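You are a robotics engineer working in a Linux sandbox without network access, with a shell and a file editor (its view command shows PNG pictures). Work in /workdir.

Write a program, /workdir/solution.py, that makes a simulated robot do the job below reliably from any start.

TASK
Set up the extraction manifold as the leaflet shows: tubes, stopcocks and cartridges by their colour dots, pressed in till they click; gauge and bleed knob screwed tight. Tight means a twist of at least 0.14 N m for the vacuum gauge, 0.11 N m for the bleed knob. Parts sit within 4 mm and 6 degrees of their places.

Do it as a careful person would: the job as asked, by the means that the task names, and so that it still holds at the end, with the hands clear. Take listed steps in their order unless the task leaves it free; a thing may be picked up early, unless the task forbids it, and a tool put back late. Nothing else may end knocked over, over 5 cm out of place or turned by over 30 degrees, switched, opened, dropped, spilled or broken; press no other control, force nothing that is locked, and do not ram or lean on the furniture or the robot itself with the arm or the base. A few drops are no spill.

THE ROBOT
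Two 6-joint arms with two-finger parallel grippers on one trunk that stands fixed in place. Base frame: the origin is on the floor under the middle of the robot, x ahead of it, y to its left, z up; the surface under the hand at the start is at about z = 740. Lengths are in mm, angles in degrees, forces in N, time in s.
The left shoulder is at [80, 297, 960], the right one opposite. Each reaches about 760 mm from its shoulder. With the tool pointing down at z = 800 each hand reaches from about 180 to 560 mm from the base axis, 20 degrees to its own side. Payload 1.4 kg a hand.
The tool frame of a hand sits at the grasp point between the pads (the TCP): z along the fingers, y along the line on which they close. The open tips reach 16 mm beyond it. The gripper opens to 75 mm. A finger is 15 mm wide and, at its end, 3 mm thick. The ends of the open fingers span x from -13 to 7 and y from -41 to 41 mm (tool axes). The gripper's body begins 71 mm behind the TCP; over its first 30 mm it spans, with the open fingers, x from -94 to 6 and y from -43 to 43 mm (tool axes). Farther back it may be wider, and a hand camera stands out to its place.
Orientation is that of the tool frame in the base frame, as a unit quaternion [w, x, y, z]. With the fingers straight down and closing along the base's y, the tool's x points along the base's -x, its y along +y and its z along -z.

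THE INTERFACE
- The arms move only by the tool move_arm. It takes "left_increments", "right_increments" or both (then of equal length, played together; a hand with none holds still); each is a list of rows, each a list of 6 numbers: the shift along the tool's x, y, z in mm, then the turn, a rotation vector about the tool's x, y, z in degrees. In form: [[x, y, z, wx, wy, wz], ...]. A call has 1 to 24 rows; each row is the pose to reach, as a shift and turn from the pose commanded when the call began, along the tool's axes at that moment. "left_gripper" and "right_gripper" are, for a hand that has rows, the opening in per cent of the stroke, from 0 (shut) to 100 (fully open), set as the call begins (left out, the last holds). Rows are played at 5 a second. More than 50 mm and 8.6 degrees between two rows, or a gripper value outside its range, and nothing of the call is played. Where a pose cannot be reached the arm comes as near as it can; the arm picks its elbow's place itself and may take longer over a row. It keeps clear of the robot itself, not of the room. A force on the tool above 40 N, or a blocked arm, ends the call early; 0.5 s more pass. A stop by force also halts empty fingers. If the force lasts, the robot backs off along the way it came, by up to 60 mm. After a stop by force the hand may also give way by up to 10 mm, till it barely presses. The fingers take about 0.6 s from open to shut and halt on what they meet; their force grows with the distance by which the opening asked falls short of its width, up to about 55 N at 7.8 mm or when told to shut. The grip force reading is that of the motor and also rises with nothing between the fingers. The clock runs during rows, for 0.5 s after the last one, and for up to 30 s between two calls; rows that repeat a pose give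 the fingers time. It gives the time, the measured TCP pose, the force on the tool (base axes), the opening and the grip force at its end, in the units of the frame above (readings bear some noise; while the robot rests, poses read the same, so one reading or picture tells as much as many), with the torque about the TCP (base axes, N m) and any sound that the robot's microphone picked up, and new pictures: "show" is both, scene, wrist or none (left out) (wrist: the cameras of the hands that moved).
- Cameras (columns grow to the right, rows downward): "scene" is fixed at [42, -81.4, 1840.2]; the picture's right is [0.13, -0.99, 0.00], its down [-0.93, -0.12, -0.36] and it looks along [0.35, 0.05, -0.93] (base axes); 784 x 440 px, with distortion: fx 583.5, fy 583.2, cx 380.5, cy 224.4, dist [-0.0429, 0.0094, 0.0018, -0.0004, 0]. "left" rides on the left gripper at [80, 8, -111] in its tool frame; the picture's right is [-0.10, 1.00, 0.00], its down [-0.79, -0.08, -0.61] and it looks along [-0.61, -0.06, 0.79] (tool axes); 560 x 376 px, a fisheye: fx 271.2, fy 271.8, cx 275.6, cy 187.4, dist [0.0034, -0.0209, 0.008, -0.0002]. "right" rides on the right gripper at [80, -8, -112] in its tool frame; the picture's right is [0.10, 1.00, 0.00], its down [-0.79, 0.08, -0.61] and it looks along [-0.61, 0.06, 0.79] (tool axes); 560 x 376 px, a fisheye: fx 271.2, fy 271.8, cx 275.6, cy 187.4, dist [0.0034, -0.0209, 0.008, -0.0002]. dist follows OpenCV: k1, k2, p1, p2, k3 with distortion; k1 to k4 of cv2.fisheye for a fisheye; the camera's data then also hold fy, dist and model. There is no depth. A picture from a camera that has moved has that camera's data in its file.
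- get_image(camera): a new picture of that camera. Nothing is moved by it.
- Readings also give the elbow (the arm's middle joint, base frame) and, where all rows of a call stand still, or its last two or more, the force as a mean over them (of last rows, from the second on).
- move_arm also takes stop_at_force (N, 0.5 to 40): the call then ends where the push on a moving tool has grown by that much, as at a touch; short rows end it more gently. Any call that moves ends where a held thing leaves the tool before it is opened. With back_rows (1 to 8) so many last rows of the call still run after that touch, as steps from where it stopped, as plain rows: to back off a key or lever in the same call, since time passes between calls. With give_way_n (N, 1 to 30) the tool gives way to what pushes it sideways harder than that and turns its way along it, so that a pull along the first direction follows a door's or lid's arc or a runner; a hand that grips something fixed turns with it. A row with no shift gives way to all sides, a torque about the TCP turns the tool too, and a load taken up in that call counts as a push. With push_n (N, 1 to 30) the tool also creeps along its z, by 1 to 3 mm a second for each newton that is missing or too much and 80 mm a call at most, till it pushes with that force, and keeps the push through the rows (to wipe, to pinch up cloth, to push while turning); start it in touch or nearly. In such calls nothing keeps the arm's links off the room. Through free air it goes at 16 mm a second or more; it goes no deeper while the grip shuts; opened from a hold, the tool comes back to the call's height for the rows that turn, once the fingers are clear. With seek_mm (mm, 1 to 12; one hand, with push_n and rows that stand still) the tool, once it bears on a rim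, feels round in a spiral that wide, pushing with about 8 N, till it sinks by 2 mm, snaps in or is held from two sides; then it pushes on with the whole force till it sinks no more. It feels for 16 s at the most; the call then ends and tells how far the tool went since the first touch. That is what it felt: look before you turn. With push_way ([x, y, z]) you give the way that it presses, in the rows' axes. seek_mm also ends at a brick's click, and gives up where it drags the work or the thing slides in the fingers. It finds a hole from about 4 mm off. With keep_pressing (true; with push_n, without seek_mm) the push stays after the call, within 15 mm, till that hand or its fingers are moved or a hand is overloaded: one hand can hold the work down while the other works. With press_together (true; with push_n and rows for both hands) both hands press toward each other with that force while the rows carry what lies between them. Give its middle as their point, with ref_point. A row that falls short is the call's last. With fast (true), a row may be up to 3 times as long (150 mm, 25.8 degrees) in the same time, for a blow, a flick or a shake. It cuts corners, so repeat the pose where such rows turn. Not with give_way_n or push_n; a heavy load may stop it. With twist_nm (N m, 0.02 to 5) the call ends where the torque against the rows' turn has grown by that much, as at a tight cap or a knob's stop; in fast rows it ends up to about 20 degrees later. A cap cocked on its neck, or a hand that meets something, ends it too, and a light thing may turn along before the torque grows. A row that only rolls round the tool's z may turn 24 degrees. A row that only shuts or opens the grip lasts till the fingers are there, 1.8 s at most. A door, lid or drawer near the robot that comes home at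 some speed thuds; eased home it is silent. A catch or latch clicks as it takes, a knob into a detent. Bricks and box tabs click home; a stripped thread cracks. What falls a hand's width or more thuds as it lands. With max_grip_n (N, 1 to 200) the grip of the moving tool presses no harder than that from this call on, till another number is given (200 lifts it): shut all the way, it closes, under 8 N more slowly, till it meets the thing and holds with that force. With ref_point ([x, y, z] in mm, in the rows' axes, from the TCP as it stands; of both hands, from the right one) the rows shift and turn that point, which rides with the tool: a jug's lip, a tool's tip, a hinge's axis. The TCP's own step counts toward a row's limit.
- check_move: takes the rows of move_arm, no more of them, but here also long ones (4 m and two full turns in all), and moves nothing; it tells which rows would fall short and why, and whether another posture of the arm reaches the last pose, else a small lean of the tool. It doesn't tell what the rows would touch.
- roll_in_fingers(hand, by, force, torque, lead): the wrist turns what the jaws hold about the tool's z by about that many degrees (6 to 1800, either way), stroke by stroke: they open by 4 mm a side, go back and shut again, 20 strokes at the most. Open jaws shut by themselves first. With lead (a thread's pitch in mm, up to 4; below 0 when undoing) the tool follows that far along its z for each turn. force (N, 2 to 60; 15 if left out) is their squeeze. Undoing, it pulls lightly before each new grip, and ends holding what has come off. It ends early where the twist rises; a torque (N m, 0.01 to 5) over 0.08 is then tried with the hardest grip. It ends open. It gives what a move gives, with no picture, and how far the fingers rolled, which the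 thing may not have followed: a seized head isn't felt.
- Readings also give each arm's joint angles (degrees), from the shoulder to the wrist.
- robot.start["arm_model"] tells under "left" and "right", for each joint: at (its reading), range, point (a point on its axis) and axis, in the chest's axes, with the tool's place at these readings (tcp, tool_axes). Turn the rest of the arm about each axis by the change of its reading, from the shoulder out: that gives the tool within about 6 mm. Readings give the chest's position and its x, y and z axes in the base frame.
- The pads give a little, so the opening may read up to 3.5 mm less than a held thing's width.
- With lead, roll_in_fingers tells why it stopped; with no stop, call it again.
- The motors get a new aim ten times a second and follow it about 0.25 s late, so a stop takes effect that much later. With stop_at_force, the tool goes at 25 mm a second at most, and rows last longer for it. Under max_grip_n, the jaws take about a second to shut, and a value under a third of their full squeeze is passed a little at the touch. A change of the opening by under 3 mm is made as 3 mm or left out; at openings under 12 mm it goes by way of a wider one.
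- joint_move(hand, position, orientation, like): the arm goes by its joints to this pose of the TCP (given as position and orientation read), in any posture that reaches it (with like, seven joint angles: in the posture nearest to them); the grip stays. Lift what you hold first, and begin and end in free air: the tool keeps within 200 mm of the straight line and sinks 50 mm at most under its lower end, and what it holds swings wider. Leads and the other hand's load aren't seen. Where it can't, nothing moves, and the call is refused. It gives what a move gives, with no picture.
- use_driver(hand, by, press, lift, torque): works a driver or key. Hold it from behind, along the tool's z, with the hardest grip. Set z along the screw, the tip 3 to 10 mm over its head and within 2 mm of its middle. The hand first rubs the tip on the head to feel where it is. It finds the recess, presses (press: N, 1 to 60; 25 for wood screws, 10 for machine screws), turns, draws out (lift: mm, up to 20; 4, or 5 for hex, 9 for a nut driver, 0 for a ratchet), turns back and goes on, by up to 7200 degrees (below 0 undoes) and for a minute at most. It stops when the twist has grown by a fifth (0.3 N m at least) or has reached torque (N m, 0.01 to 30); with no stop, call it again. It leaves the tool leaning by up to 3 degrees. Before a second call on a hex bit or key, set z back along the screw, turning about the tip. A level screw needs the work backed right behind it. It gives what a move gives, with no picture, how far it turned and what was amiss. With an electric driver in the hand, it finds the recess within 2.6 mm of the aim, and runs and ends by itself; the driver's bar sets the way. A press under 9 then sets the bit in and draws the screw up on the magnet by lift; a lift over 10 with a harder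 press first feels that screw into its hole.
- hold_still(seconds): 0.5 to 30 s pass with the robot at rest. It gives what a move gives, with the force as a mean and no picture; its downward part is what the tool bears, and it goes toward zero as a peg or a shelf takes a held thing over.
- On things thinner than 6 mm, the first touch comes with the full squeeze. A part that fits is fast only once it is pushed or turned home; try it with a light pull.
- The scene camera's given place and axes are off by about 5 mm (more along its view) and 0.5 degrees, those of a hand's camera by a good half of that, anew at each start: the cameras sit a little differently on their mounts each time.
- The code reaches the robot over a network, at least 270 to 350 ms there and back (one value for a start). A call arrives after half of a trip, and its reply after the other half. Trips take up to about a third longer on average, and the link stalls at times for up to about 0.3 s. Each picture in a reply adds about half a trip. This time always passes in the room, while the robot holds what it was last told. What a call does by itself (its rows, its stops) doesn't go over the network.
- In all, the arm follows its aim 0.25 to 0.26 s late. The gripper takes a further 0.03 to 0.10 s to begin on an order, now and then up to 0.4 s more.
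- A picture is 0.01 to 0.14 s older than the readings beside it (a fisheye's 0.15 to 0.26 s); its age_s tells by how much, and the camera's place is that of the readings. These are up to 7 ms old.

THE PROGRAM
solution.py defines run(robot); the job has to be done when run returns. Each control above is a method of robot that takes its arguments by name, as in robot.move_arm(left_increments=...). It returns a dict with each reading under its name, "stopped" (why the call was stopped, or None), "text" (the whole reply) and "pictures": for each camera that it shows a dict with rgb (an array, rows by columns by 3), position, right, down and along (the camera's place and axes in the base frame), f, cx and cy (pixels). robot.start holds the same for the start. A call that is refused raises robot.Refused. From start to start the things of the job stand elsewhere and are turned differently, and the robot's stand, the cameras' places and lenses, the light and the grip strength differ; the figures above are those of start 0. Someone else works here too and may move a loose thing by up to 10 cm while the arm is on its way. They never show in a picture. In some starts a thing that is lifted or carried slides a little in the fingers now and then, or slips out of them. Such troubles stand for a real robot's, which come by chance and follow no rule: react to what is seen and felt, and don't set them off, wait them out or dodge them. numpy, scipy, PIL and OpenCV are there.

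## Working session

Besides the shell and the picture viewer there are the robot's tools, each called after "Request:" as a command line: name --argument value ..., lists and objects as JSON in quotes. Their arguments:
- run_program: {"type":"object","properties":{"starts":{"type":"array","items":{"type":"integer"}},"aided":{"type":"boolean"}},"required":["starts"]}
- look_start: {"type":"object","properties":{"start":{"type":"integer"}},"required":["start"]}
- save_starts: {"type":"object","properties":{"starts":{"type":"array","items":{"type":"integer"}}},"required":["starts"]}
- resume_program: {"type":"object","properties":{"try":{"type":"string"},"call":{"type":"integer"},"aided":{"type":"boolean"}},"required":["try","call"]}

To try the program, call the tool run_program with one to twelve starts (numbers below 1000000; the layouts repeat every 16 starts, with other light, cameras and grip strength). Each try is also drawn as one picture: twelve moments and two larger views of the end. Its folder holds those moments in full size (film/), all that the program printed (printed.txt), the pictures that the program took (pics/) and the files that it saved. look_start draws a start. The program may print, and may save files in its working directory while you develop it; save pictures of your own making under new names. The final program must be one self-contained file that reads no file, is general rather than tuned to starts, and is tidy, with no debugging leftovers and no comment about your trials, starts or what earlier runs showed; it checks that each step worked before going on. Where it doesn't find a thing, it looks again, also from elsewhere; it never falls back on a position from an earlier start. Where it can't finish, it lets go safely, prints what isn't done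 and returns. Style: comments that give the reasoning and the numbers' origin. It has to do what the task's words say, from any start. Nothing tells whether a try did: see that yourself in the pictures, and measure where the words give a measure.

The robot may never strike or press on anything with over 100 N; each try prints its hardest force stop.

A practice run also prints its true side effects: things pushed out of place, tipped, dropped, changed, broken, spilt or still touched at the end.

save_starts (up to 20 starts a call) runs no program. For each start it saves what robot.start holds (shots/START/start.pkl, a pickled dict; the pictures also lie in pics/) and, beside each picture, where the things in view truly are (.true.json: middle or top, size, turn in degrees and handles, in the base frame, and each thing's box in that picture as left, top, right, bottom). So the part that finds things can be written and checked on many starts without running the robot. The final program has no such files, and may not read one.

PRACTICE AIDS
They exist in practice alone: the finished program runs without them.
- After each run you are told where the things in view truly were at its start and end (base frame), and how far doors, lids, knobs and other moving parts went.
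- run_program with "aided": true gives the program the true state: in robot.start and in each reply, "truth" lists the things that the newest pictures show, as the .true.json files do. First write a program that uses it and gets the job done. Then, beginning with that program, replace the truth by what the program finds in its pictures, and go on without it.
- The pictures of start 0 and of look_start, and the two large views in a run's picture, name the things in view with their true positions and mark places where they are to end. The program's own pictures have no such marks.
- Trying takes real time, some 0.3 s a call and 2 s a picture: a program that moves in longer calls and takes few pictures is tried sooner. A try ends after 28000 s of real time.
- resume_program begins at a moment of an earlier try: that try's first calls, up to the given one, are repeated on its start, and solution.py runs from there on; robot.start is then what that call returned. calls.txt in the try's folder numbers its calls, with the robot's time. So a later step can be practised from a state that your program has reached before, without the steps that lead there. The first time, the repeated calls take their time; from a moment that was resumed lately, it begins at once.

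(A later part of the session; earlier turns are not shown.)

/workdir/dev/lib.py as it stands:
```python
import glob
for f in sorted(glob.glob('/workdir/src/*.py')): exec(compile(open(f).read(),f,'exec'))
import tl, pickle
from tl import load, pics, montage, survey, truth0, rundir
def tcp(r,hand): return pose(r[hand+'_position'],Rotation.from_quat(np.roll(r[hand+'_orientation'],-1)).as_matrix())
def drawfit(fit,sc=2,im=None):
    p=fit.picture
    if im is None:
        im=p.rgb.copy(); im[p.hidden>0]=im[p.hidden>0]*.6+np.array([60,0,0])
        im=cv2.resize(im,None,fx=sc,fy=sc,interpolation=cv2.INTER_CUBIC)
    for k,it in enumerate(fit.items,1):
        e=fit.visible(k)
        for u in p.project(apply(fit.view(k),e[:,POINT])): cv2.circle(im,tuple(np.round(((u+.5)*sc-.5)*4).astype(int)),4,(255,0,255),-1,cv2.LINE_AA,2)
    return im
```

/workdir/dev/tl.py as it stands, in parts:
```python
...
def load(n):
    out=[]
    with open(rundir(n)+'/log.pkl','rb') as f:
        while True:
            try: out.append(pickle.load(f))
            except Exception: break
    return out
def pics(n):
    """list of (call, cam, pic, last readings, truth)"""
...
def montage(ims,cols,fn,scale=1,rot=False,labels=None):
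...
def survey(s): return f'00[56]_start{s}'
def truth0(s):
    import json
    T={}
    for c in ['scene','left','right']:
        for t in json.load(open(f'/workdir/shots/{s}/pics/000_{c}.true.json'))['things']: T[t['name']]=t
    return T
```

View /workdir/start0/pics/000_scene.png

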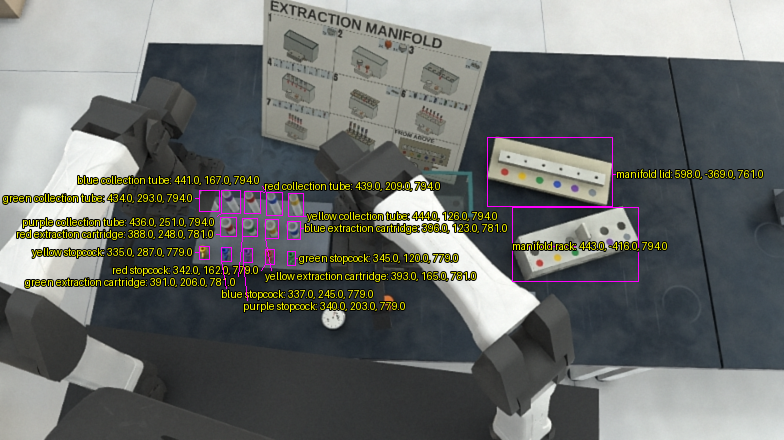

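```bash
cd /workdir/dev && cat ex2.py ex3.py t5.py; ls ../runs ../runs/008_start1 ../runs/004_start1 ../runs/005_start0 ../runs/005_start0/pics; cat ../solution.py | head -120
```

```text
def park_pose(hand,cam):
    best=None
    for a in range(-40,-141,-10):
        q=np.array([a,-10,110,65,90,0.])
        pts=np.array([T[:3,3] for T in chain(hand,q)])
        pts=np.vstack([np.linspace(pts[i],pts[i+1],8) for i in (1,2,3,5)])
        t=(780-cam[2])/(pts[:,2]-cam[2]); g=cam[:2]+(pts[:,:2]-cam[:2])*t[:,None]
        d=np.maximum(np.maximum(200-g[:,0],g[:,0]-760),np.maximum(-680-g[:,1],g[:,1]-600))
        c=np.clip(60*t-d,0,100).sum()+abs(a)*.3
        if best is None or c<best[0]: best=(c,q)
    return fk(hand,best[1])
def run(robot):
    robot=Log(robot)
    def go(h,T,pic=True):
        try:
            r=robot.joint_move(hand=h,position=T[:3,3].tolist(),orientation=quat(T[:3,:3]).tolist())
        except robot.Refused as e:
            print('refused',T[:3,3]); return
        if r['stopped']: print(r['stopped'])
        if pic: robot.get_image(camera=h)
    cam=robot.start['pictures']['scene']['position']
    go('right',park_pose('right',cam),False); go('left',park_pose('left',cam),False)
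    robot.get_image(camera='scene')
    for p,az,t in [([330,-480,1000],-20,0),([480,-450,1000],-10,20),([330,-280,1000],0,0),([470,-230,1000],0,20),([330,-100,1000],0,0),([450,-80,1000],20,20),([380,-100,960],80,10)]:
        go('right',tool(p,az,t))
    go('right',tool([330,-330,1000]),False)
    for p,az,t in [([330,420,1000],0,0),([470,400,1000],0,20),([330,200,1000],0,0),([450,200,960],0,15),([400,40,1000],-30,25)]:
        go('left',tool(p,az,t))
def run(robot):
    robot=Log(robot)
    np.set_printoptions(precision=1,suppress=True,linewidth=200)
    cmd={}
    def go(h,T):
        try: r=robot.joint_move(hand=h,position=T[:3,3].tolist(),orientation=quat(T[:3,:3]).tolist())
        except robot.Refused as e:
            print('refused',T[:3,3]); return
        cmd[h]=T; return r
    def rows(h,Ts,**kw):
        R=[]
        for T in Ts:
            D=inv(cmd[h])@T; R.append(D[:3,3].tolist()+Rot.from_matrix(D[:3,:3]).as_rotvec(degrees=True).tolist())
        r=robot.move_arm(**{h+'_increments':R},**kw)
        cmd[h]=read_pose(r,h) if r['stopped'] else Ts[-1]
        E=read_pose(r,h)
        print(r['time'],E[:3,3],E[:3,3]-Ts[-1][:3,3],Rot.from_matrix(E[:3,:3]@Ts[-1][:3,:3].T).as_rotvec(degrees=True),r[h+'_wrist_force'],r[h+'_ft_torque'],r[h+'_finger_gap'],r[h+'_finger_force'],r['stopped'])
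        return r
    go('right',tool([300,-400,1000]))
    for az,t in [(0,0),(0,45),(-70,0),(-70,45),(90,0),(50,30),(110,20)]:
        if go('left',tool([330,430,1000],az,t)): robot.get_image(camera='scene')
    go('left',tool([300,560,950],40,0))
    for g in (100,50,20,0):
        rows('left',[cmd['left']]*3,left_gripper=g,show='wrist')
    go('right',tool([60,-600,950],-90,0))
    for g in (100,50,20,0):
        rows('right',[cmd['right']]*3,right_gripper=g,show='wrist')
    T=tool([300,300,850],0,20); go('left',T)
    sh=lambda d:pose(None,d)@cmd['left']
    for d in [(0,0,0),(1,0,0),(1,0,0),(1,0,0),(-1,0,0),(-1,0,0),(0,1,0),(0,1,0),(0,-1,0),(0,0,-1),(0,0,-1),(0,0,1),(0,0,1),(5,5,5),(-20,20,-20),(20,-20,-40)]:
        rows('left',[sh(d)]*1)
    print('touch')
    r=rows('left',[sh((0,0,-4*k)) for k in range(1,15)],stop_at_force=3); print(r['text'])
    r=rows('left',[cmd['left']]*5,push_n=10,push_way=(cmd['left'][:3,:3].T@[0,0,-1]).tolist()); print(r['text'][:300])
    r=rows('left',[cmd['left']]*2)
    r=rows('left',[cmd['left']]*8,push_n=20,push_way=(cmd['left'][:3,:3].T@[0,0,-1]).tolist())
    r=rows('left',[cmd['left']]*2)
    rows('left',[sh((0,0,30))]*2)
    r=rows('left',[sh((0,0,-2*k)) for k in range(1,22)],stop_at_force=6)
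    rows('left',[sh((0,0,30))]*2)
    r=rows('left',[sh((0,0,-2*k)) for k in range(1,19)])
    r=rows('left',[cmd['left']]*3)
    rows('left',[sh((0,0,40))]*2)
from bag import *
import time,sys
out={};ims=[]
for s in map(int,sys.argv[1:]):
    P=pics(survey(s)); p=Picture([p for p in P if p[1]=='scene'][-1][2]); w=World(); msg=''; t0=time.time(); items=[]
    c=w.parts['cartridge'][0]; c.paint('blue' if s in(5,10) else 'purple')
    for t in [w.tank,w.rack,w.lid,w.leaflet,w.tray,w.stand,w.knob,c,w.gauge]:
        b=w.scan(p,p.place,t)
        if not b: msg+=f' {t.kind}:None'; continue
        e=w.edges(t); t.pose=b[0][1]; items.append((t.pose,e))
        o=[m for m,T in b if np.linalg.norm(T[:2,3]-t.pose[:2,3])>40]
        msg+=f' {t.kind}:{b[0][0]:.0f}/{o[0] if o else 0:.0f}'+(f'/{t.pose[2,2]:.0f}' if t.kind in('gauge','knob') else '')
        if t is w.tray:
            for kk,(y,z,r) in TRAY_ROWS.items():
                for q,x in zip(w.parts[kk],TRAY_X):
                    if q is not c: q.pose=t.pose@pose((x,y,z))
    print(s,msg,round(time.time()-t0,1)); ims.append(drawv(p,p.place,items,1))
    pickle.dump({t.name:t.pose for t in w.things[:8]+[c]},open(f'lay{s}.pkl','wb'))
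montage(ims,2,'a' if s%2==0 else 'b')
../runs:
002_start1
003_start1
004_start1
005_start0
005_start2
005_start3
005_start4
005_start5
005_start6
005_start7
005_start8
006_start1
006_start10
006_start11
006_start12
006_start13
006_start14
006_start15
006_start9
007_start2
008_start1

../runs/004_start1:
calls.txt
film
film.png
log.pkl
pics
printed.txt
solution.py

../runs/005_start0:
calls.txt
film
film.png
log.pkl
pics
printed.txt
solution.py

../runs/005_start0/pics:
000_left.json
000_left.png
000_right.json
000_right.png
000_scene.json
000_scene.png
003_scene.json
003_scene.png
005_right.json
005_right.png
007_right.json
007_right.png
010_right.json
010_right.png
012_right.json
012_right.png
014_right.json
014_right.png
017_right.json
017_right.png
019_right.json
019_right.png
023_left.json
023_left.png
025_left.json
025_left.png
027_left.json
027_left.png
030_left.json
030_left.png
032_left.json
032_left.png

../runs/008_start1:
calls.txt
film
film.png
log.pkl
pics
printed.txt
solution.py
import numpy as np, cv2
from scipy.spatial.transform import Rotation as Rot
SIDE={'left':-1.0,'right':1.0}
def rx(a): c,s=np.cos(np.radians(a)),np.sin(np.radians(a)); return np.array([[1,0,0],[0,c,-s],[0,s,c]])
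def ry(a): c,s=np.cos(np.radians(a)),np.sin(np.radians(a)); return np.array([[c,0,s],[0,1,0],[-s,0,c]])
def rz(a): c,s=np.cos(np.radians(a)),np.sin(np.radians(a)); return np.array([[c,-s,0],[s,c,0],[0,0,1]])
def pose(R=None,p=(0,0,0)):
    T=np.eye(4)
    if R is not None: T[:3,:3]=R
    T[:3,3]=p
    return T
def inv(T): return pose(T[:3,:3].T,-T[:3,:3].T@T[:3,3])
R0=np.array([[0,0,1],[0,1,0],[-1,0,0.]])
LIM=np.array([[-148,173],[-88,118],[2,175],[-88,88],[2,178],[-118,118.]])
def chain(hand,q):
    s=SIDE[hand]
    T1=pose(rz(s*q[0]),(60,-300*s,960))
    T2=T1@pose(ry(q[1]),(20,0,0))
    T3=T2@pose(ry(q[2]-90),(0,0,264))
    T4=T3@pose(ry(q[3]),(245,0,60))
    T5=T4@pose(rz(-s*(q[4]-90)),(74,0,0))
    T6=T5@pose(rx(s*q[5]))
    return T1,T2,T3,T4,T5,T6,T6@pose(R0,(166.3,0,-44))
def fk(hand,q): return chain(hand,q)[-1]
def ik(hand,T):
    s=SIDE[hand]
    w=T[:3,3]-166.3*T[:3,2]-44*T[:3,0]-np.array([60,-300*s,960])
    az=np.degrees(np.arctan2(w[1],w[0]))
    M=rz(-az)@T[:3,:3]@R0.T
    a=np.degrees(np.arcsin(np.clip(M[1,0],-1,1)))
    ph=np.degrees(np.arctan2(-M[2,0],M[0,0]))
    B=(ry(ph)@rz(a)).T@M
    b=np.degrees(np.arctan2(B[2,1],B[1,1]))
    r=np.hypot(w[0],w[1])-20-74*np.cos(np.radians(ph)); h=w[2]+74*np.sin(np.radians(ph))
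    d=np.hypot(r,h); L1,L2=264,np.hypot(245,60)
    if d>L1+L2-0.01 or d<30: return None
    q2=np.degrees(np.arctan2(r,h)-np.arccos((L1*L1+d*d-L2*L2)/(2*L1*d)))
    bend=np.degrees(np.arccos(np.clip((d*d-L1*L1-L2*L2)/(2*L1*L2),-1,1)))
    q3=bend+np.degrees(np.arctan2(60,245))
    return np.array([s*az,q2,q3,ph-q2-q3+90,90-s*a,s*b])
def quat(R): return np.roll(Rot.from_matrix(R).as_quat(),1)
def read_pose(r,hand): return pose(Rot.from_quat(np.roll(r[hand+'_orientation'],-1)).as_matrix(),r[hand+'_position'])
def joints(r,hand): return np.delete(np.array(r[hand+'_joint angles'],float),2)
def tool(p,az=0,tilt=0,roll=0):
    """tool pointing down, leaned forward by tilt toward azimuth az, rolled about own z"""
    return pose(rz(az)@ry(-tilt)@np.diag([-1.,1,-1])@rz(roll),p)
def cam_pose(pic): return pose(np.column_stack([pic['right'],pic['down'],pic['along']]),pic['position'])
def project(pic,Pc):
    Pc=np.asarray(Pc,float); x,y,z=Pc[...,0],Pc[...,1],Pc[...,2]; k=pic['dist']
    if pic['model']=='fisheye':
        r=np.maximum(np.hypot(x,y),1e-9); t=np.arctan2(r,z); t2=t*t
        s=t*(1+t2*(k[0]+t2*(k[1]+t2*(k[2]+t2*k[3]))))/r
        u,v=x*s,y*s
    else:
        x,y=x/z,y/z; r2=x*x+y*y; s=1+r2*(k[0]+r2*(k[1]+r2*k[4]))
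        u=x*s+2*k[2]*x*y+k[3]*(r2+2*x*x); v=y*s+k[2]*(r2+2*y*y)+2*k[3]*x*y
    return np.stack([pic['f']*u+pic['cx'],pic['fy']*v+pic['cy']],-1)
def unproject(pic,uv):
    uv=np.asarray(uv,float); x=(uv[...,0]-pic['cx'])/pic['f']; y=(uv[...,1]-pic['cy'])/pic['fy']; k=pic['dist']
    if pic['model']=='fisheye':
        d=np.maximum(np.hypot(x,y),1e-9); t=d.copy()
        for _ in range(8):
            t2=t*t; t=d/(1+t2*(k[0]+t2*(k[1]+t2*(k[2]+t2*k[3]))))
        s=np.sin(t)/d
        return np.stack([x*s,y*s,np.cos(t)],-1)
    a,b=x,y
    for _ in range(8):
        r2=a*a+b*b; s=1+r2*(k[0]+r2*(k[1]+r2*k[4]))
        a,b=(x-2*k[2]*a*b-k[3]*(r2+2*a*a))/s,(y-k[2]*(r2+2*b*b)-2*k[3]*a*b)/s
    v=np.stack([a,b,np.ones_like(a)],-1)
    return v/np.linalg.norm(v,axis=-1,keepdims=True)
def xf(T,P): return np.asarray(P,float)@T[:3,:3].T+T[:3,3]
def on_plane(pic,C,uv,z):
    d=unproject(pic,uv)@C[:3,:3].T
    return C[:3,3]+d*((z-C[2,3])/d[...,2])[...,None]
import pickle, time
class Log:
    """development only: records every call and reply"""
    def __init__(s,r):
        s.r=r; s.start=r.start; s.Refused=r.Refused; s.f=open('log.pkl','wb'); s.n=0; s.put('start',{},r.start)
    def put(s,name,kw,out):
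        o=out
        if isinstance(out,dict):
            o=dict(out)
            if 'pictures' in o:
                o['pictures']={c:{k:(cv2.imencode('.png',v)[1].tobytes() if k=='rgb' else v) for k,v in p.items()} for c,p in o['pictures'].items()}
        pickle.dump((s.n,name,kw,o),s.f); s.f.flush(); s.n+=1
    def note(s,tag,data):
        pickle.dump((s.n-1,'note',tag,data),s.f); s.f.flush()
    def __getattr__(s,name):
        def call(**kw):
            try: out=getattr(s.r,name)(**kw)
            except s.r.Refused as e:
                s.put(name,kw,{'refused':str(e)}); raise
            s.put(name,kw,out); return out
        return call
def run(robot):
    robot=Log(robot)
    def go(h,T):
        try: r=robot.joint_move(hand=h,position=T[:3,3].tolist(),orientation=quat(T[:3,:3]).tolist())
        except robot.Refused as e:
            print('refused',T[:3,3],str(e)[:100]); return
        return r
    def grip(h,g): robot.move_arm(**{h+'_increments':[[0]*6]*3,h+'_gripper':g})
    go('right',tool([300,-250,1000]))
    go('left',tool([330,130,985],-90,50))
    for az,y in [(0,-10),(90,-40),(45,-20),(-45,-40)]:
        if go('right',tool([330,y,940],az,0)):
            robot.get_image(camera='left')
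            if az in (90,0):
                grip('right',25); robot.get_image(camera='left'); grip('right',100)
    go('right',tool([300,-300,1000]))
    go('left',tool([300,300,1000]))
    for h in ('left','right'):
        for g in (100,60,30,15,0):
            grip(h,g); robot.get_image(camera=h)
```

```bash
cd /workdir/dev && cat > m1.py <<'E'
from lib import *
ims=[]
for s in range(16):
    P=pics(survey(s)); ims.append([p for p in P if p[1]=='scene'][-1][2]['rgb'][20:420,40:760])
montage(ims[:8],2,'a',labels=range(8)); montage(ims[8:],2,'b',labels=range(8,16))
P=pics(4); print(len(P))
montage([p[2]['rgb'] for p in P if p[1]!='scene'][:16],4,'c',rot=True,labels=range(16))
E
python m1.py; cat bag.py | head -60
```

```text
34
from lib import *
def bundle(views,d,objs,Rs,fixed=(),dsig=4.,camsig=(9,9,9,3,3,3),verbose=True):
    """views: list of (Picture, camera pose, [names]); objs: name -> (model fn, pose, sigma6)"""
    free=[k for k in d if k not in fixed]; names=list(objs); nf=len(free)
    x=np.r_[[d[k] for k in free],np.zeros(6*len(names)+6*len(views))].astype(float); x0=x.copy()
    sig=np.r_[np.full(nf,dsig),np.ravel([np.array(objs[n][2])+1e-3 for n in names]),np.tile(np.array(camsig)+1e-3,len(views))]
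    def unpack(x):
        dd={**d,**dict(zip(free,x))}
        O={n:objs[n][1]@from_row(x[nf+6*k:][:6]) for k,n in enumerate(names)}
        C=[v[1]@from_row(x[nf+6*len(names)+6*k:][:6]) for k,v in enumerate(views)]
        return dd,O,C
    for R in Rs:
        dd,O,C=unpack(x); M={n:objs[n][0](dd) for n in names}; ms=[]
        for j,(p,_,ns) in enumerate(views):
            for n in ns:
                v=inverse(C[j])@O[n]; e=np.column_stack([M[n],np.arange(len(M[n]))]); e=e[facing(e,inverse(v)[:3,3])]; e=e[p.shows(apply(v,e[:,:3]))]
                if len(e)<3: continue
                u,a=p.normals(v,e); q,ok=p.find_edges(u,a,e,R); ms.append((j,n,e[ok,20].astype(int),q[ok],a[ok]))
        def res(x,only=None,M=M):
            dd,O,C=unpack(x)
            if only=='d': M={n:objs[n][0](dd) for n in names}
            return np.concatenate([((views[j][0].project(apply(inverse(C[j])@O[n],M[n][k,:3]))-q)*a).sum(1) for j,n,k,q,a in ms])
        r=res(x); J=np.column_stack([(res(x+1e-5*e,'d' if i<nf else None)-r)/1e-5 for i,e in enumerate(np.eye(len(x)))]); dx=0*x
        for it in range(8):
            w=1/(1+((r+J@dx)/(.2*R))**2)/.5**2; H=J.T@(J*w[:,None])+np.diag(sig**-2.); dx=-np.linalg.solve(H,J.T@(w*r)+(x-x0)/sig**2)
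        x=x+dx
    dd,O,C=unpack(x); sd=np.sqrt(np.diag(np.linalg.inv(H)))
    if verbose: print(len(r),np.median(abs(r)),' '.join(f'{k}={dd[k]:.2f}({s:.1f})' for k,s in zip(free,sd)))
    return dd,O,C
def drawv(p,C,items,sc=2):
    im=cv2.resize(p.rgb,None,fx=sc,fy=sc,interpolation=cv2.INTER_CUBIC)
    for T,e in items:
        v=inverse(C)@T; e=e[facing(e,inverse(v)[:3,3])]; e=e[p.shows(apply(v,e[:,:3]))]
        for u in p.project(apply(v,e[:,POINT])): cv2.circle(im,tuple(np.round(((u+.5)*sc-.5)*4).astype(int)),4,(255,0,255),-1,cv2.LINE_AA,2)
    return im
```

View /workdir/v/a.png

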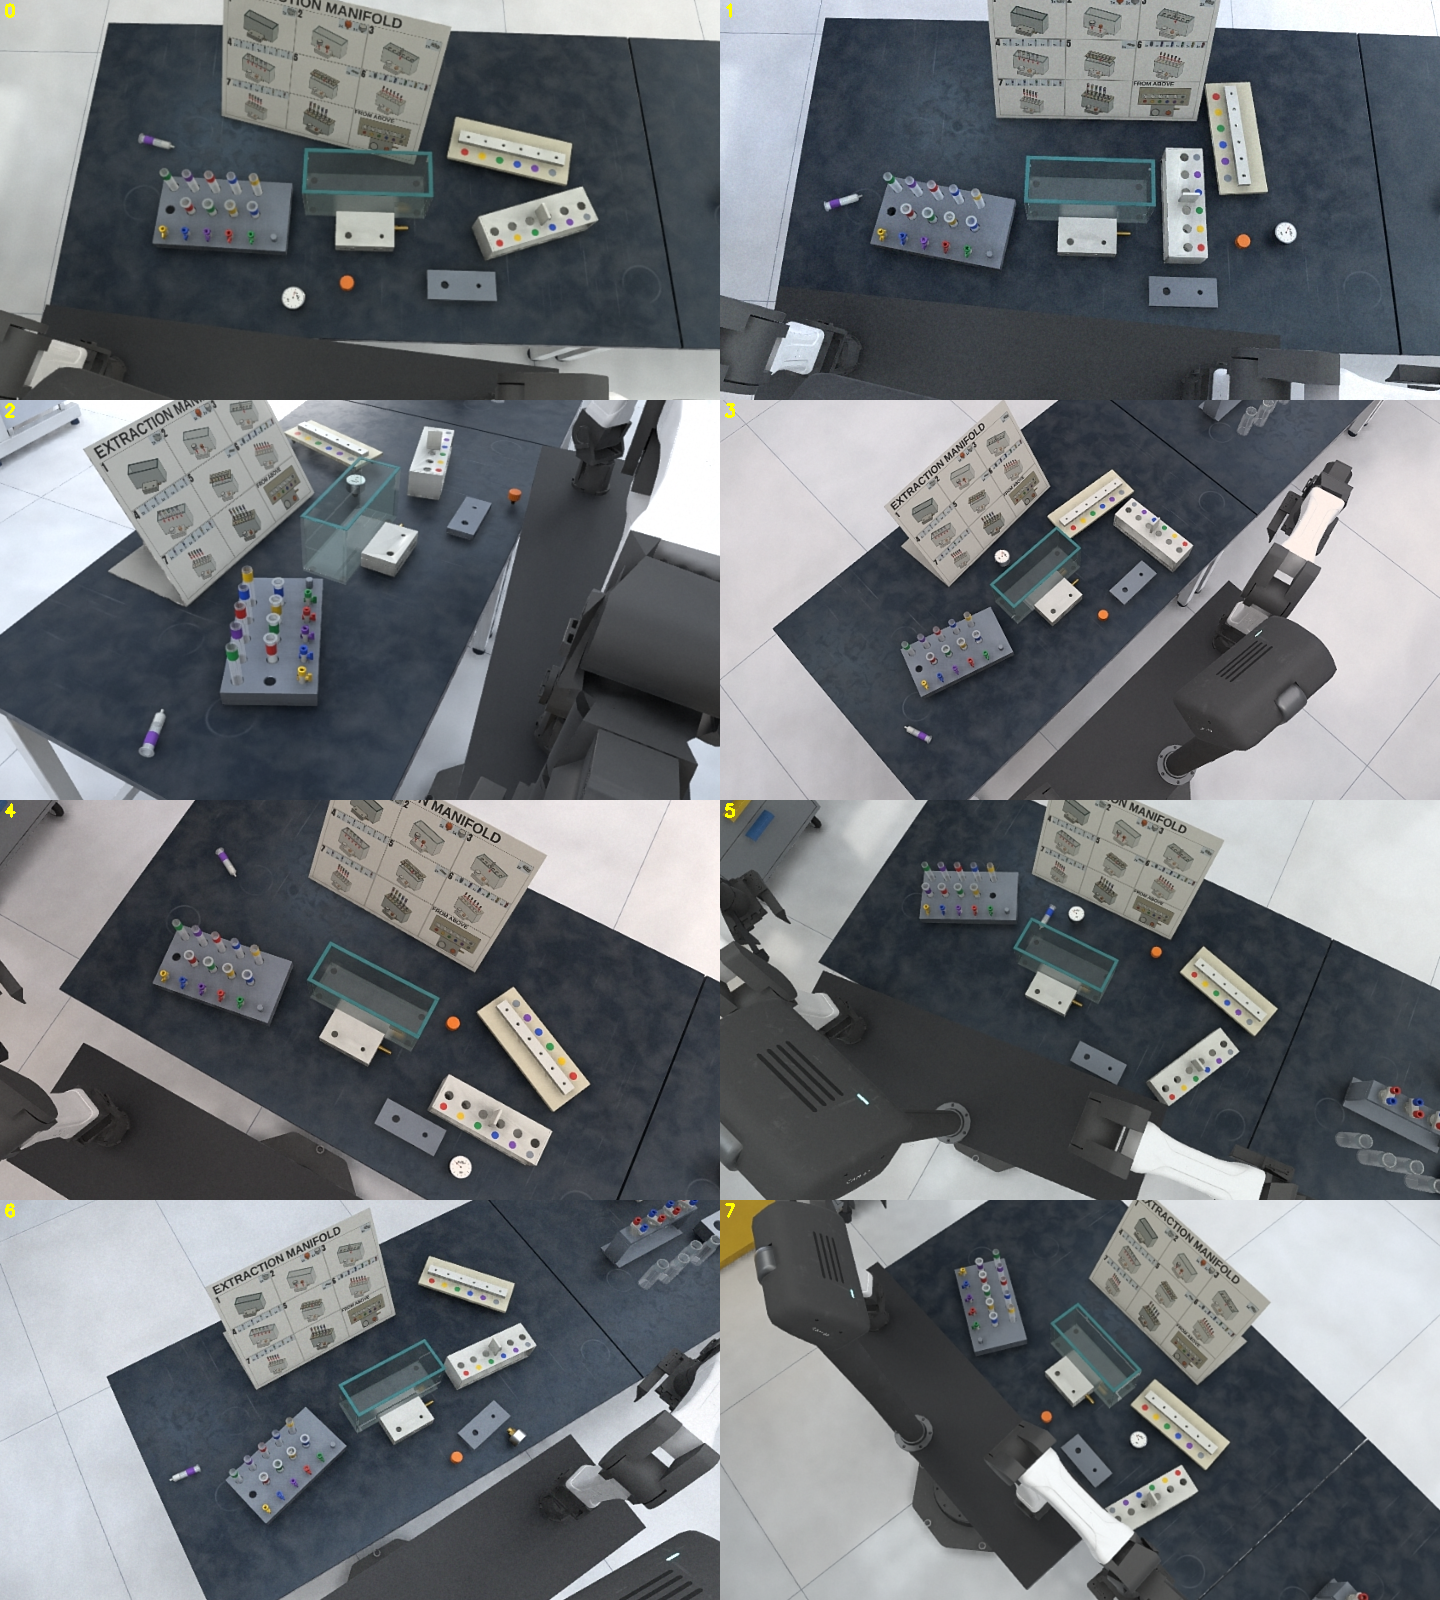

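View /workdir/v/b.png

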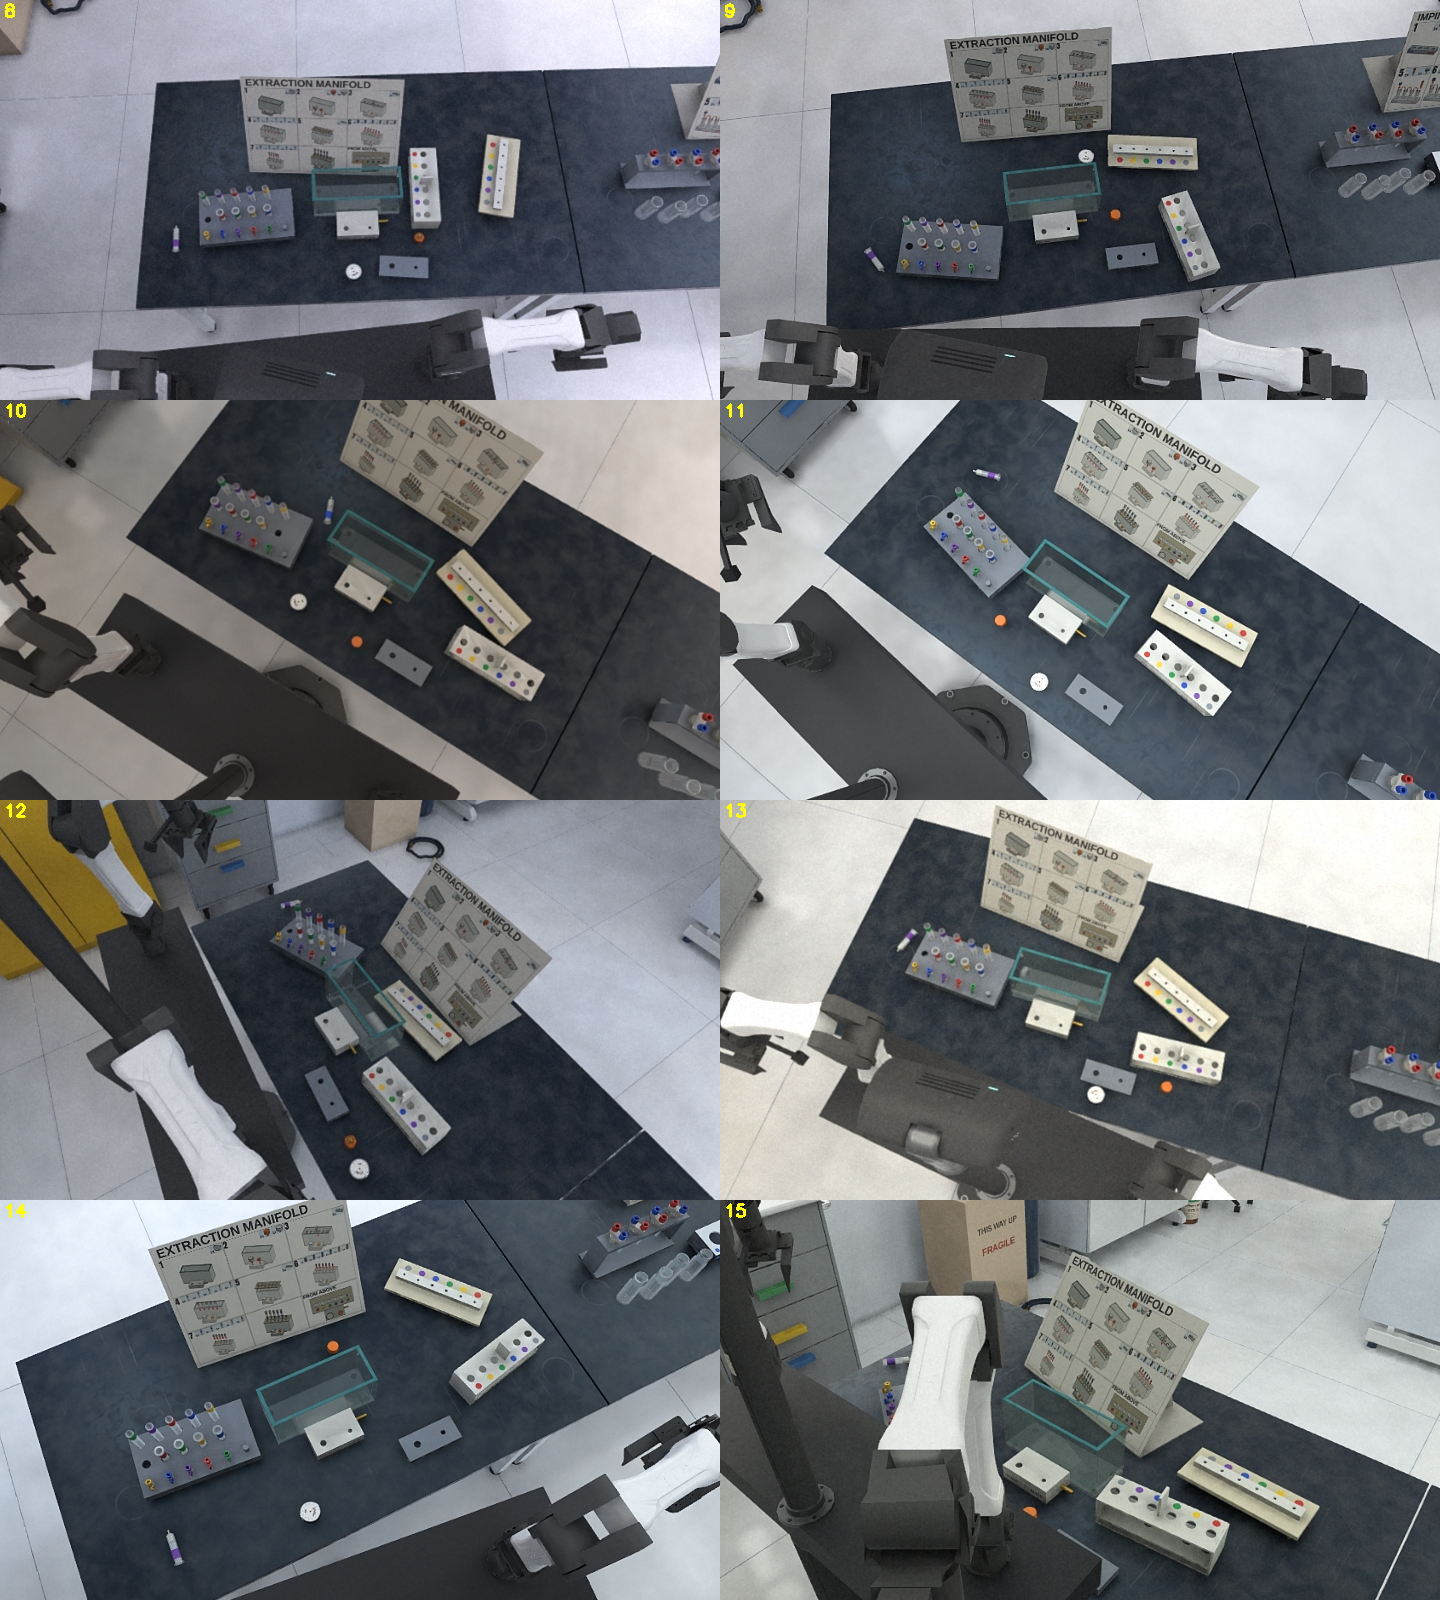

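View /workdir/v/c.png

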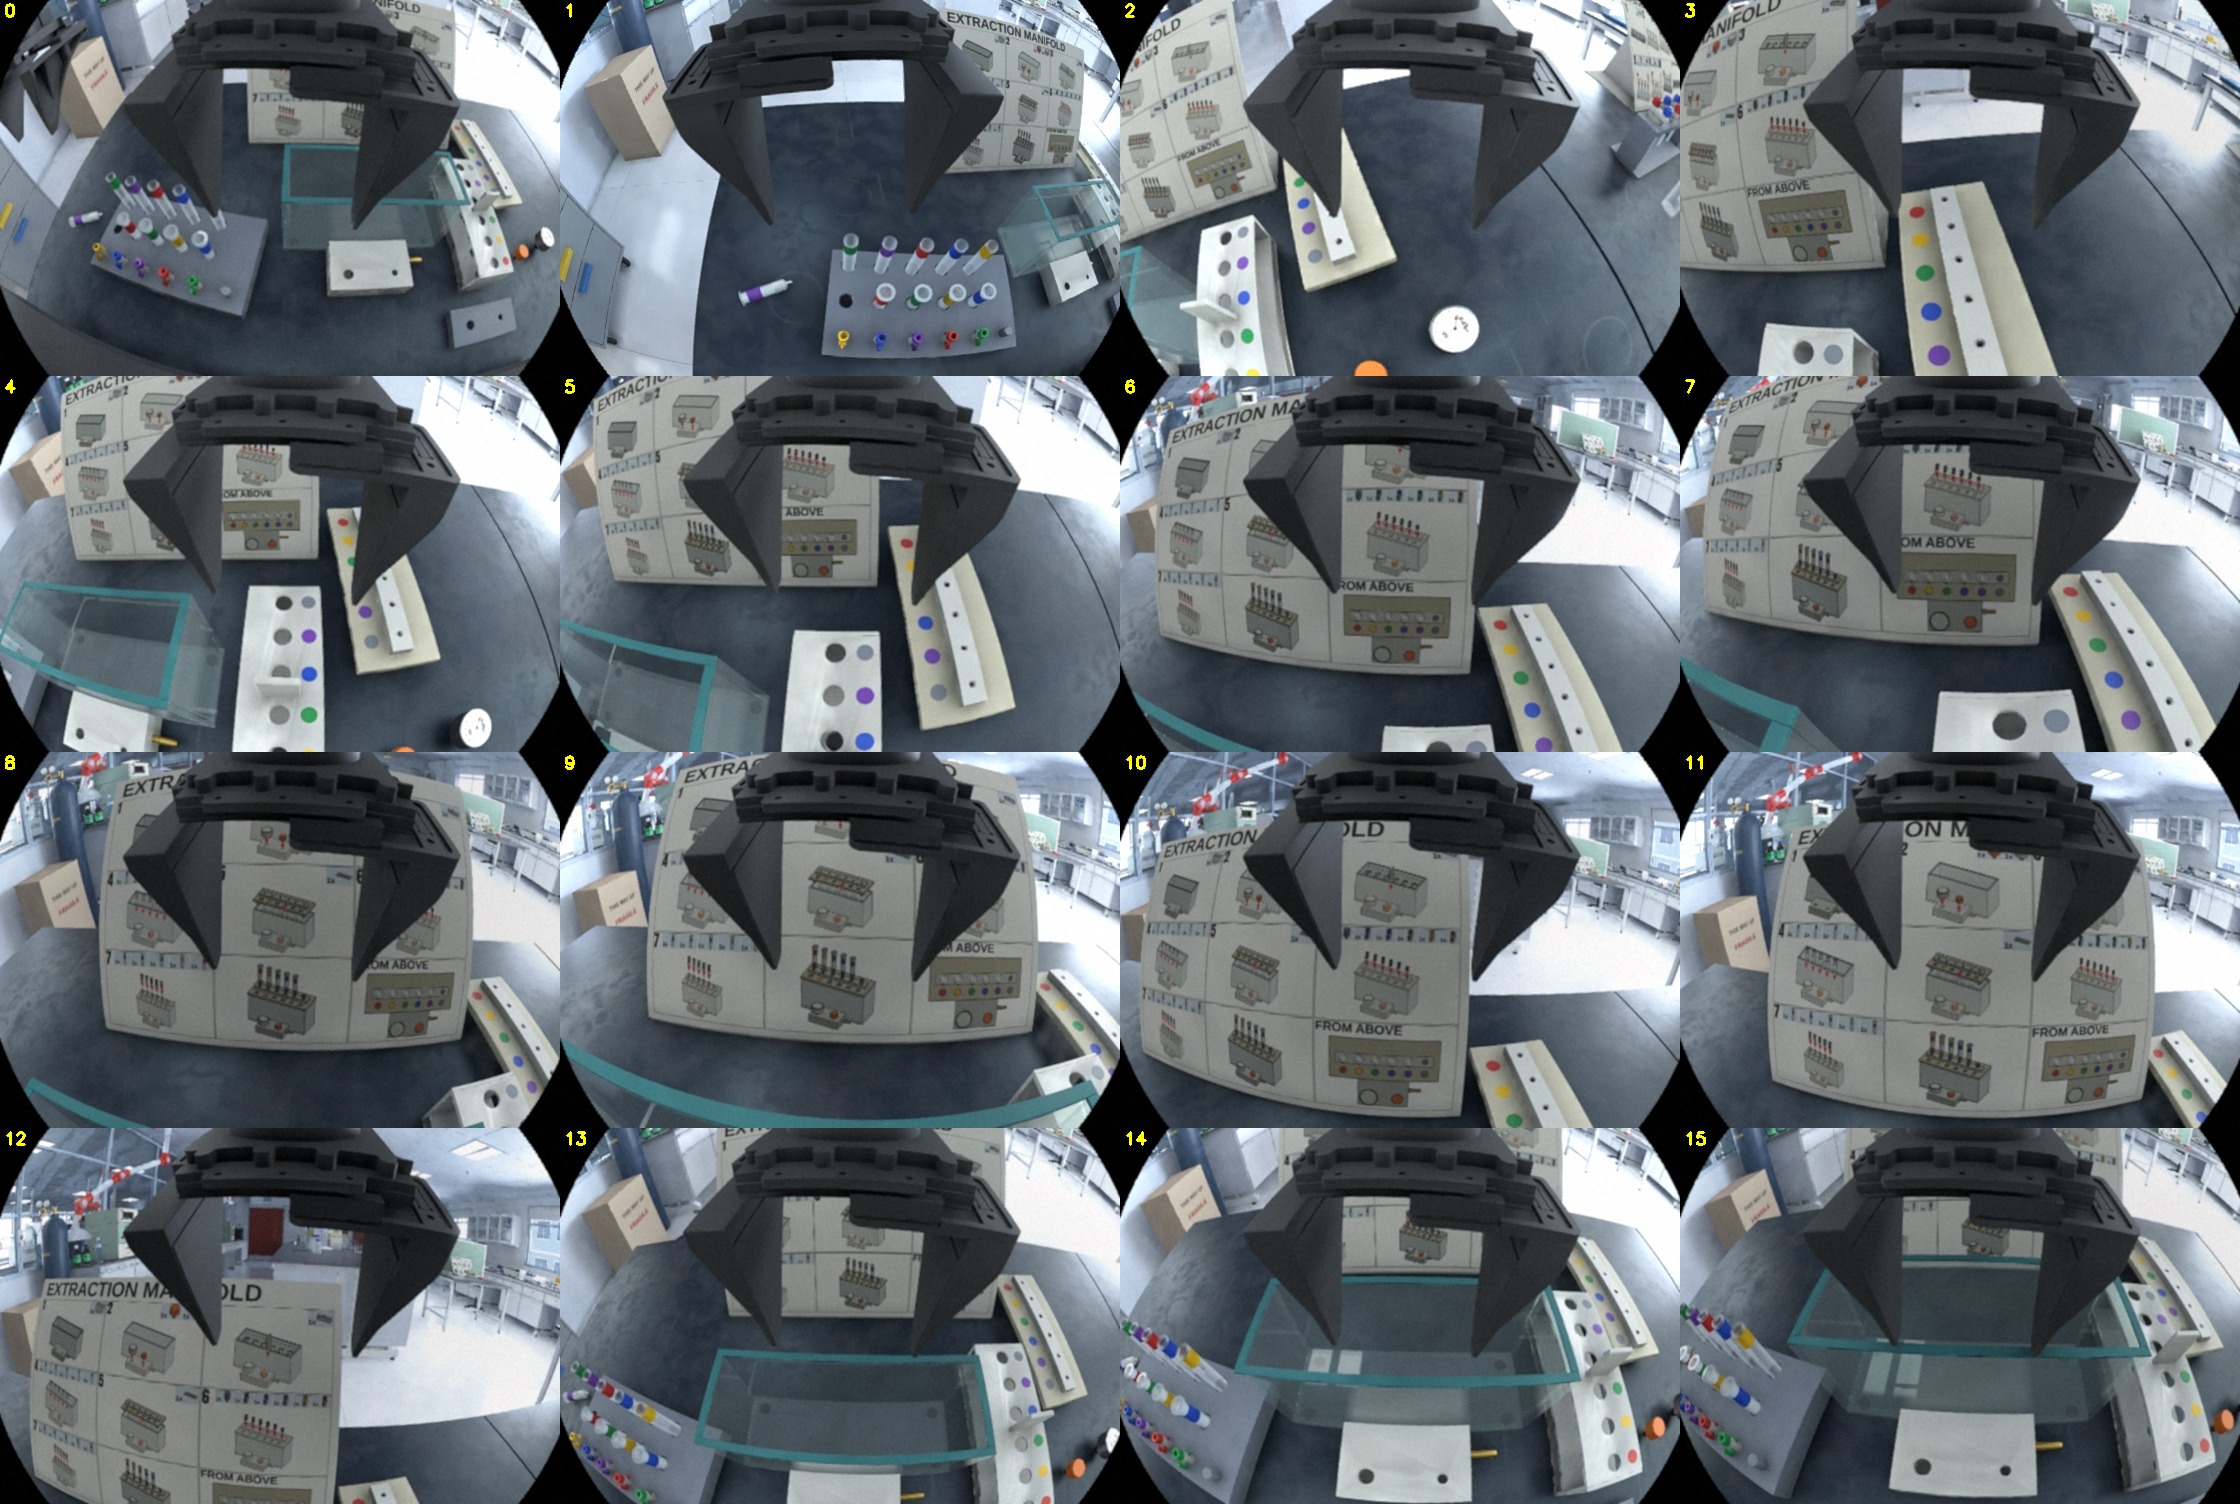

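Request:
save_starts --starts '[16,17,18,31,47]'

```text
shots/16: start.pkl, pics/000_scene.true.json, pics/000_right.true.json, pics/000_left.true.json
shots/17: start.pkl, pics/000_scene.true.json, pics/000_right.true.json, pics/000_left.true.json
shots/18: start.pkl, pics/000_scene.true.json, pics/000_right.true.json, pics/000_left.true.json
shots/31: start.pkl, pics/000_scene.true.json, pics/000_right.true.json, pics/000_left.true.json
shots/47: start.pkl, pics/000_scene.true.json, pics/000_right.true.json, pics/000_left.true.json
```

```bash
cd /workdir && head -12 runs/007_start2/calls.txt | cut -c1-200; cat > dev/m2.py <<'E'
from lib import *
for s in (0,16,1,17,2,18,15,31,47):
    st=pickle.load(open(f'/workdir/shots/{s}/start.pkl','rb')); p=st['pictures']['scene']
    T=truth0(s)
    print(s,np.array(p['position']),np.array(p['along']),p['f'],st['left_position'],st['right_position'],T.get('manifold lid',{}).get('centre'))
r=load(7)[-5][3]; print(r.keys()); print(r['text'])
E
cd dev && python m2.py
```

```text
1 1.7 s joint_move
2 3.1 s joint_move
3 3.5 s get_image
4 5.2 s joint_move
5 5.5 s get_image
6 7.2 s joint_move
7 7.5 s get_image
8 9.9 s joint_move
9 10.2 s get_image
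10 11.7 s joint_move
11 12.0 s get_image
12 13.6 s joint_move
0 [  42.   -81.4 1840.2] [ 0.35  0.05 -0.93] 583.5 [303.1, 254.2, 1013.6] [267.4, -55.8, 1016.9] [598.0, -369.0, 761.0]
16 [-142.   897.4 1644.3] [ 0.41 -0.68 -0.62] 583.5 [280.4, 180.4, 1033.4] [272.0, -26.8, 992.6] [598.0, -369.0, 761.0]
1 [  56.7  -68.4 1860. ] [ 0.29  0.03 -0.96] 583.5 [334.6, 300.0, 992.6] [272.6, 10.0, 992.8] [564.0, -378.0, 761.0]
17 [  26.2 -120.9 1844.9] [ 0.32  0.08 -0.94] 583.5 [290.3, 267.2, 992.2] [273.4, 7.2, 992.5] [564.0, -378.0, 761.0]
2 [ 170.1  767.6 1444.3] [ 0.26 -0.68 -0.69] 583.5 [318.7, 233.2, 992.4] [266.3, -59.1, 992.5] [640.0, -442.0, 761.0]
18 [ 128.   -95.8 1887.6] [ 0.25  0.04 -0.97] 582.4 [302.7, 254.3, 992.3] [266.1, -64.6, 1014.4] [640.0, -442.0, 761.0]
15 [-296.4 -716.1 1553.1] [ 0.62  0.49 -0.61] 583.5 [334.3, 209.6, 992.4] [258.5, -87.7, 992.5] [517.0, -518.0, 761.0]
31 [ -52.1 -337.1 1900.7] [ 0.35  0.17 -0.92] 583.5 [333.3, 212.2, 992.4] [262.9, -77.2, 1020.5] [516.0, -518.0, 761.0]
47 [ 150.8 1211.9 1344.5] [ 0.16 -0.91 -0.38] 583.5 [331.3, 214.1, 992.5] [313.9, -112.0, 992.7] [516.0, -518.0, 761.0]
dict_keys(['stopped', 'text', 'time', 'left_position', 'left_orientation', 'left_wrist_force', 'left_ft_torque', 'left_finger_gap', 'left_finger_force', 'left_joint angles', 'left_elbow', 'right_position', 'right_orientation', 'right_wrist_force', 'right_ft_torque', 'right_finger_gap', 'right_finger_force', 'right_joint angles', 'right_elbow', "left joints allow a turn about the tool's z of", 'chest position', 'chest axes', 'stops so far', 'stopped in row 18 (left hand)', 'truth', 'pictures'])
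time: 65.1
left_position: [302.6, 305.5, 755.0]
left_orientation: [0.169, 0.001, 0.986, 0.001]
left_wrist_force: [-0.5, -0.5, 1.7]
left_ft_torque: [-0.01, 0.01, 0.03]
left_finger_gap: 0.0
left_finger_force: 0.1
left_joint angles: [-1.2, 13.5, 0.0, 151.3, -4.3, 89.8, -1.3]
left_elbow: [140.7, 302.0, 1217.1]
right_position: [60.2, -599.9, 949.5]
right_orientation: [0.0, 0.707, 0.707, 0.0]
right_wrist_force: [0.9, 0.9, 0.0]
right_ft_torque: [0.02, 0.0, -0.02]
right_finger_gap: 0.0
right_finger_force: 43.6
right_joint angles: [-90.0, 16.0, 0.0, 93.2, 70.8, 90.0, 0.0]
right_elbow: [59.9, -393.1, 1214.0]
left joints allow a turn about the tool's z of: [120.0, -130.0]
chest position: [-0.2, -0.0, 959.8]
chest axes: [[1.0, 0.0, 0.0], [0.0, 1.0, 0.0], [0.0, 0.0, 1.0]]
stops so far: 1, the hardest at 51 N
stopped in row 18 (left hand): the force on the tool changed by as much as was asked; the commanded pose now lies on the row's line, as far along as the tool got
```

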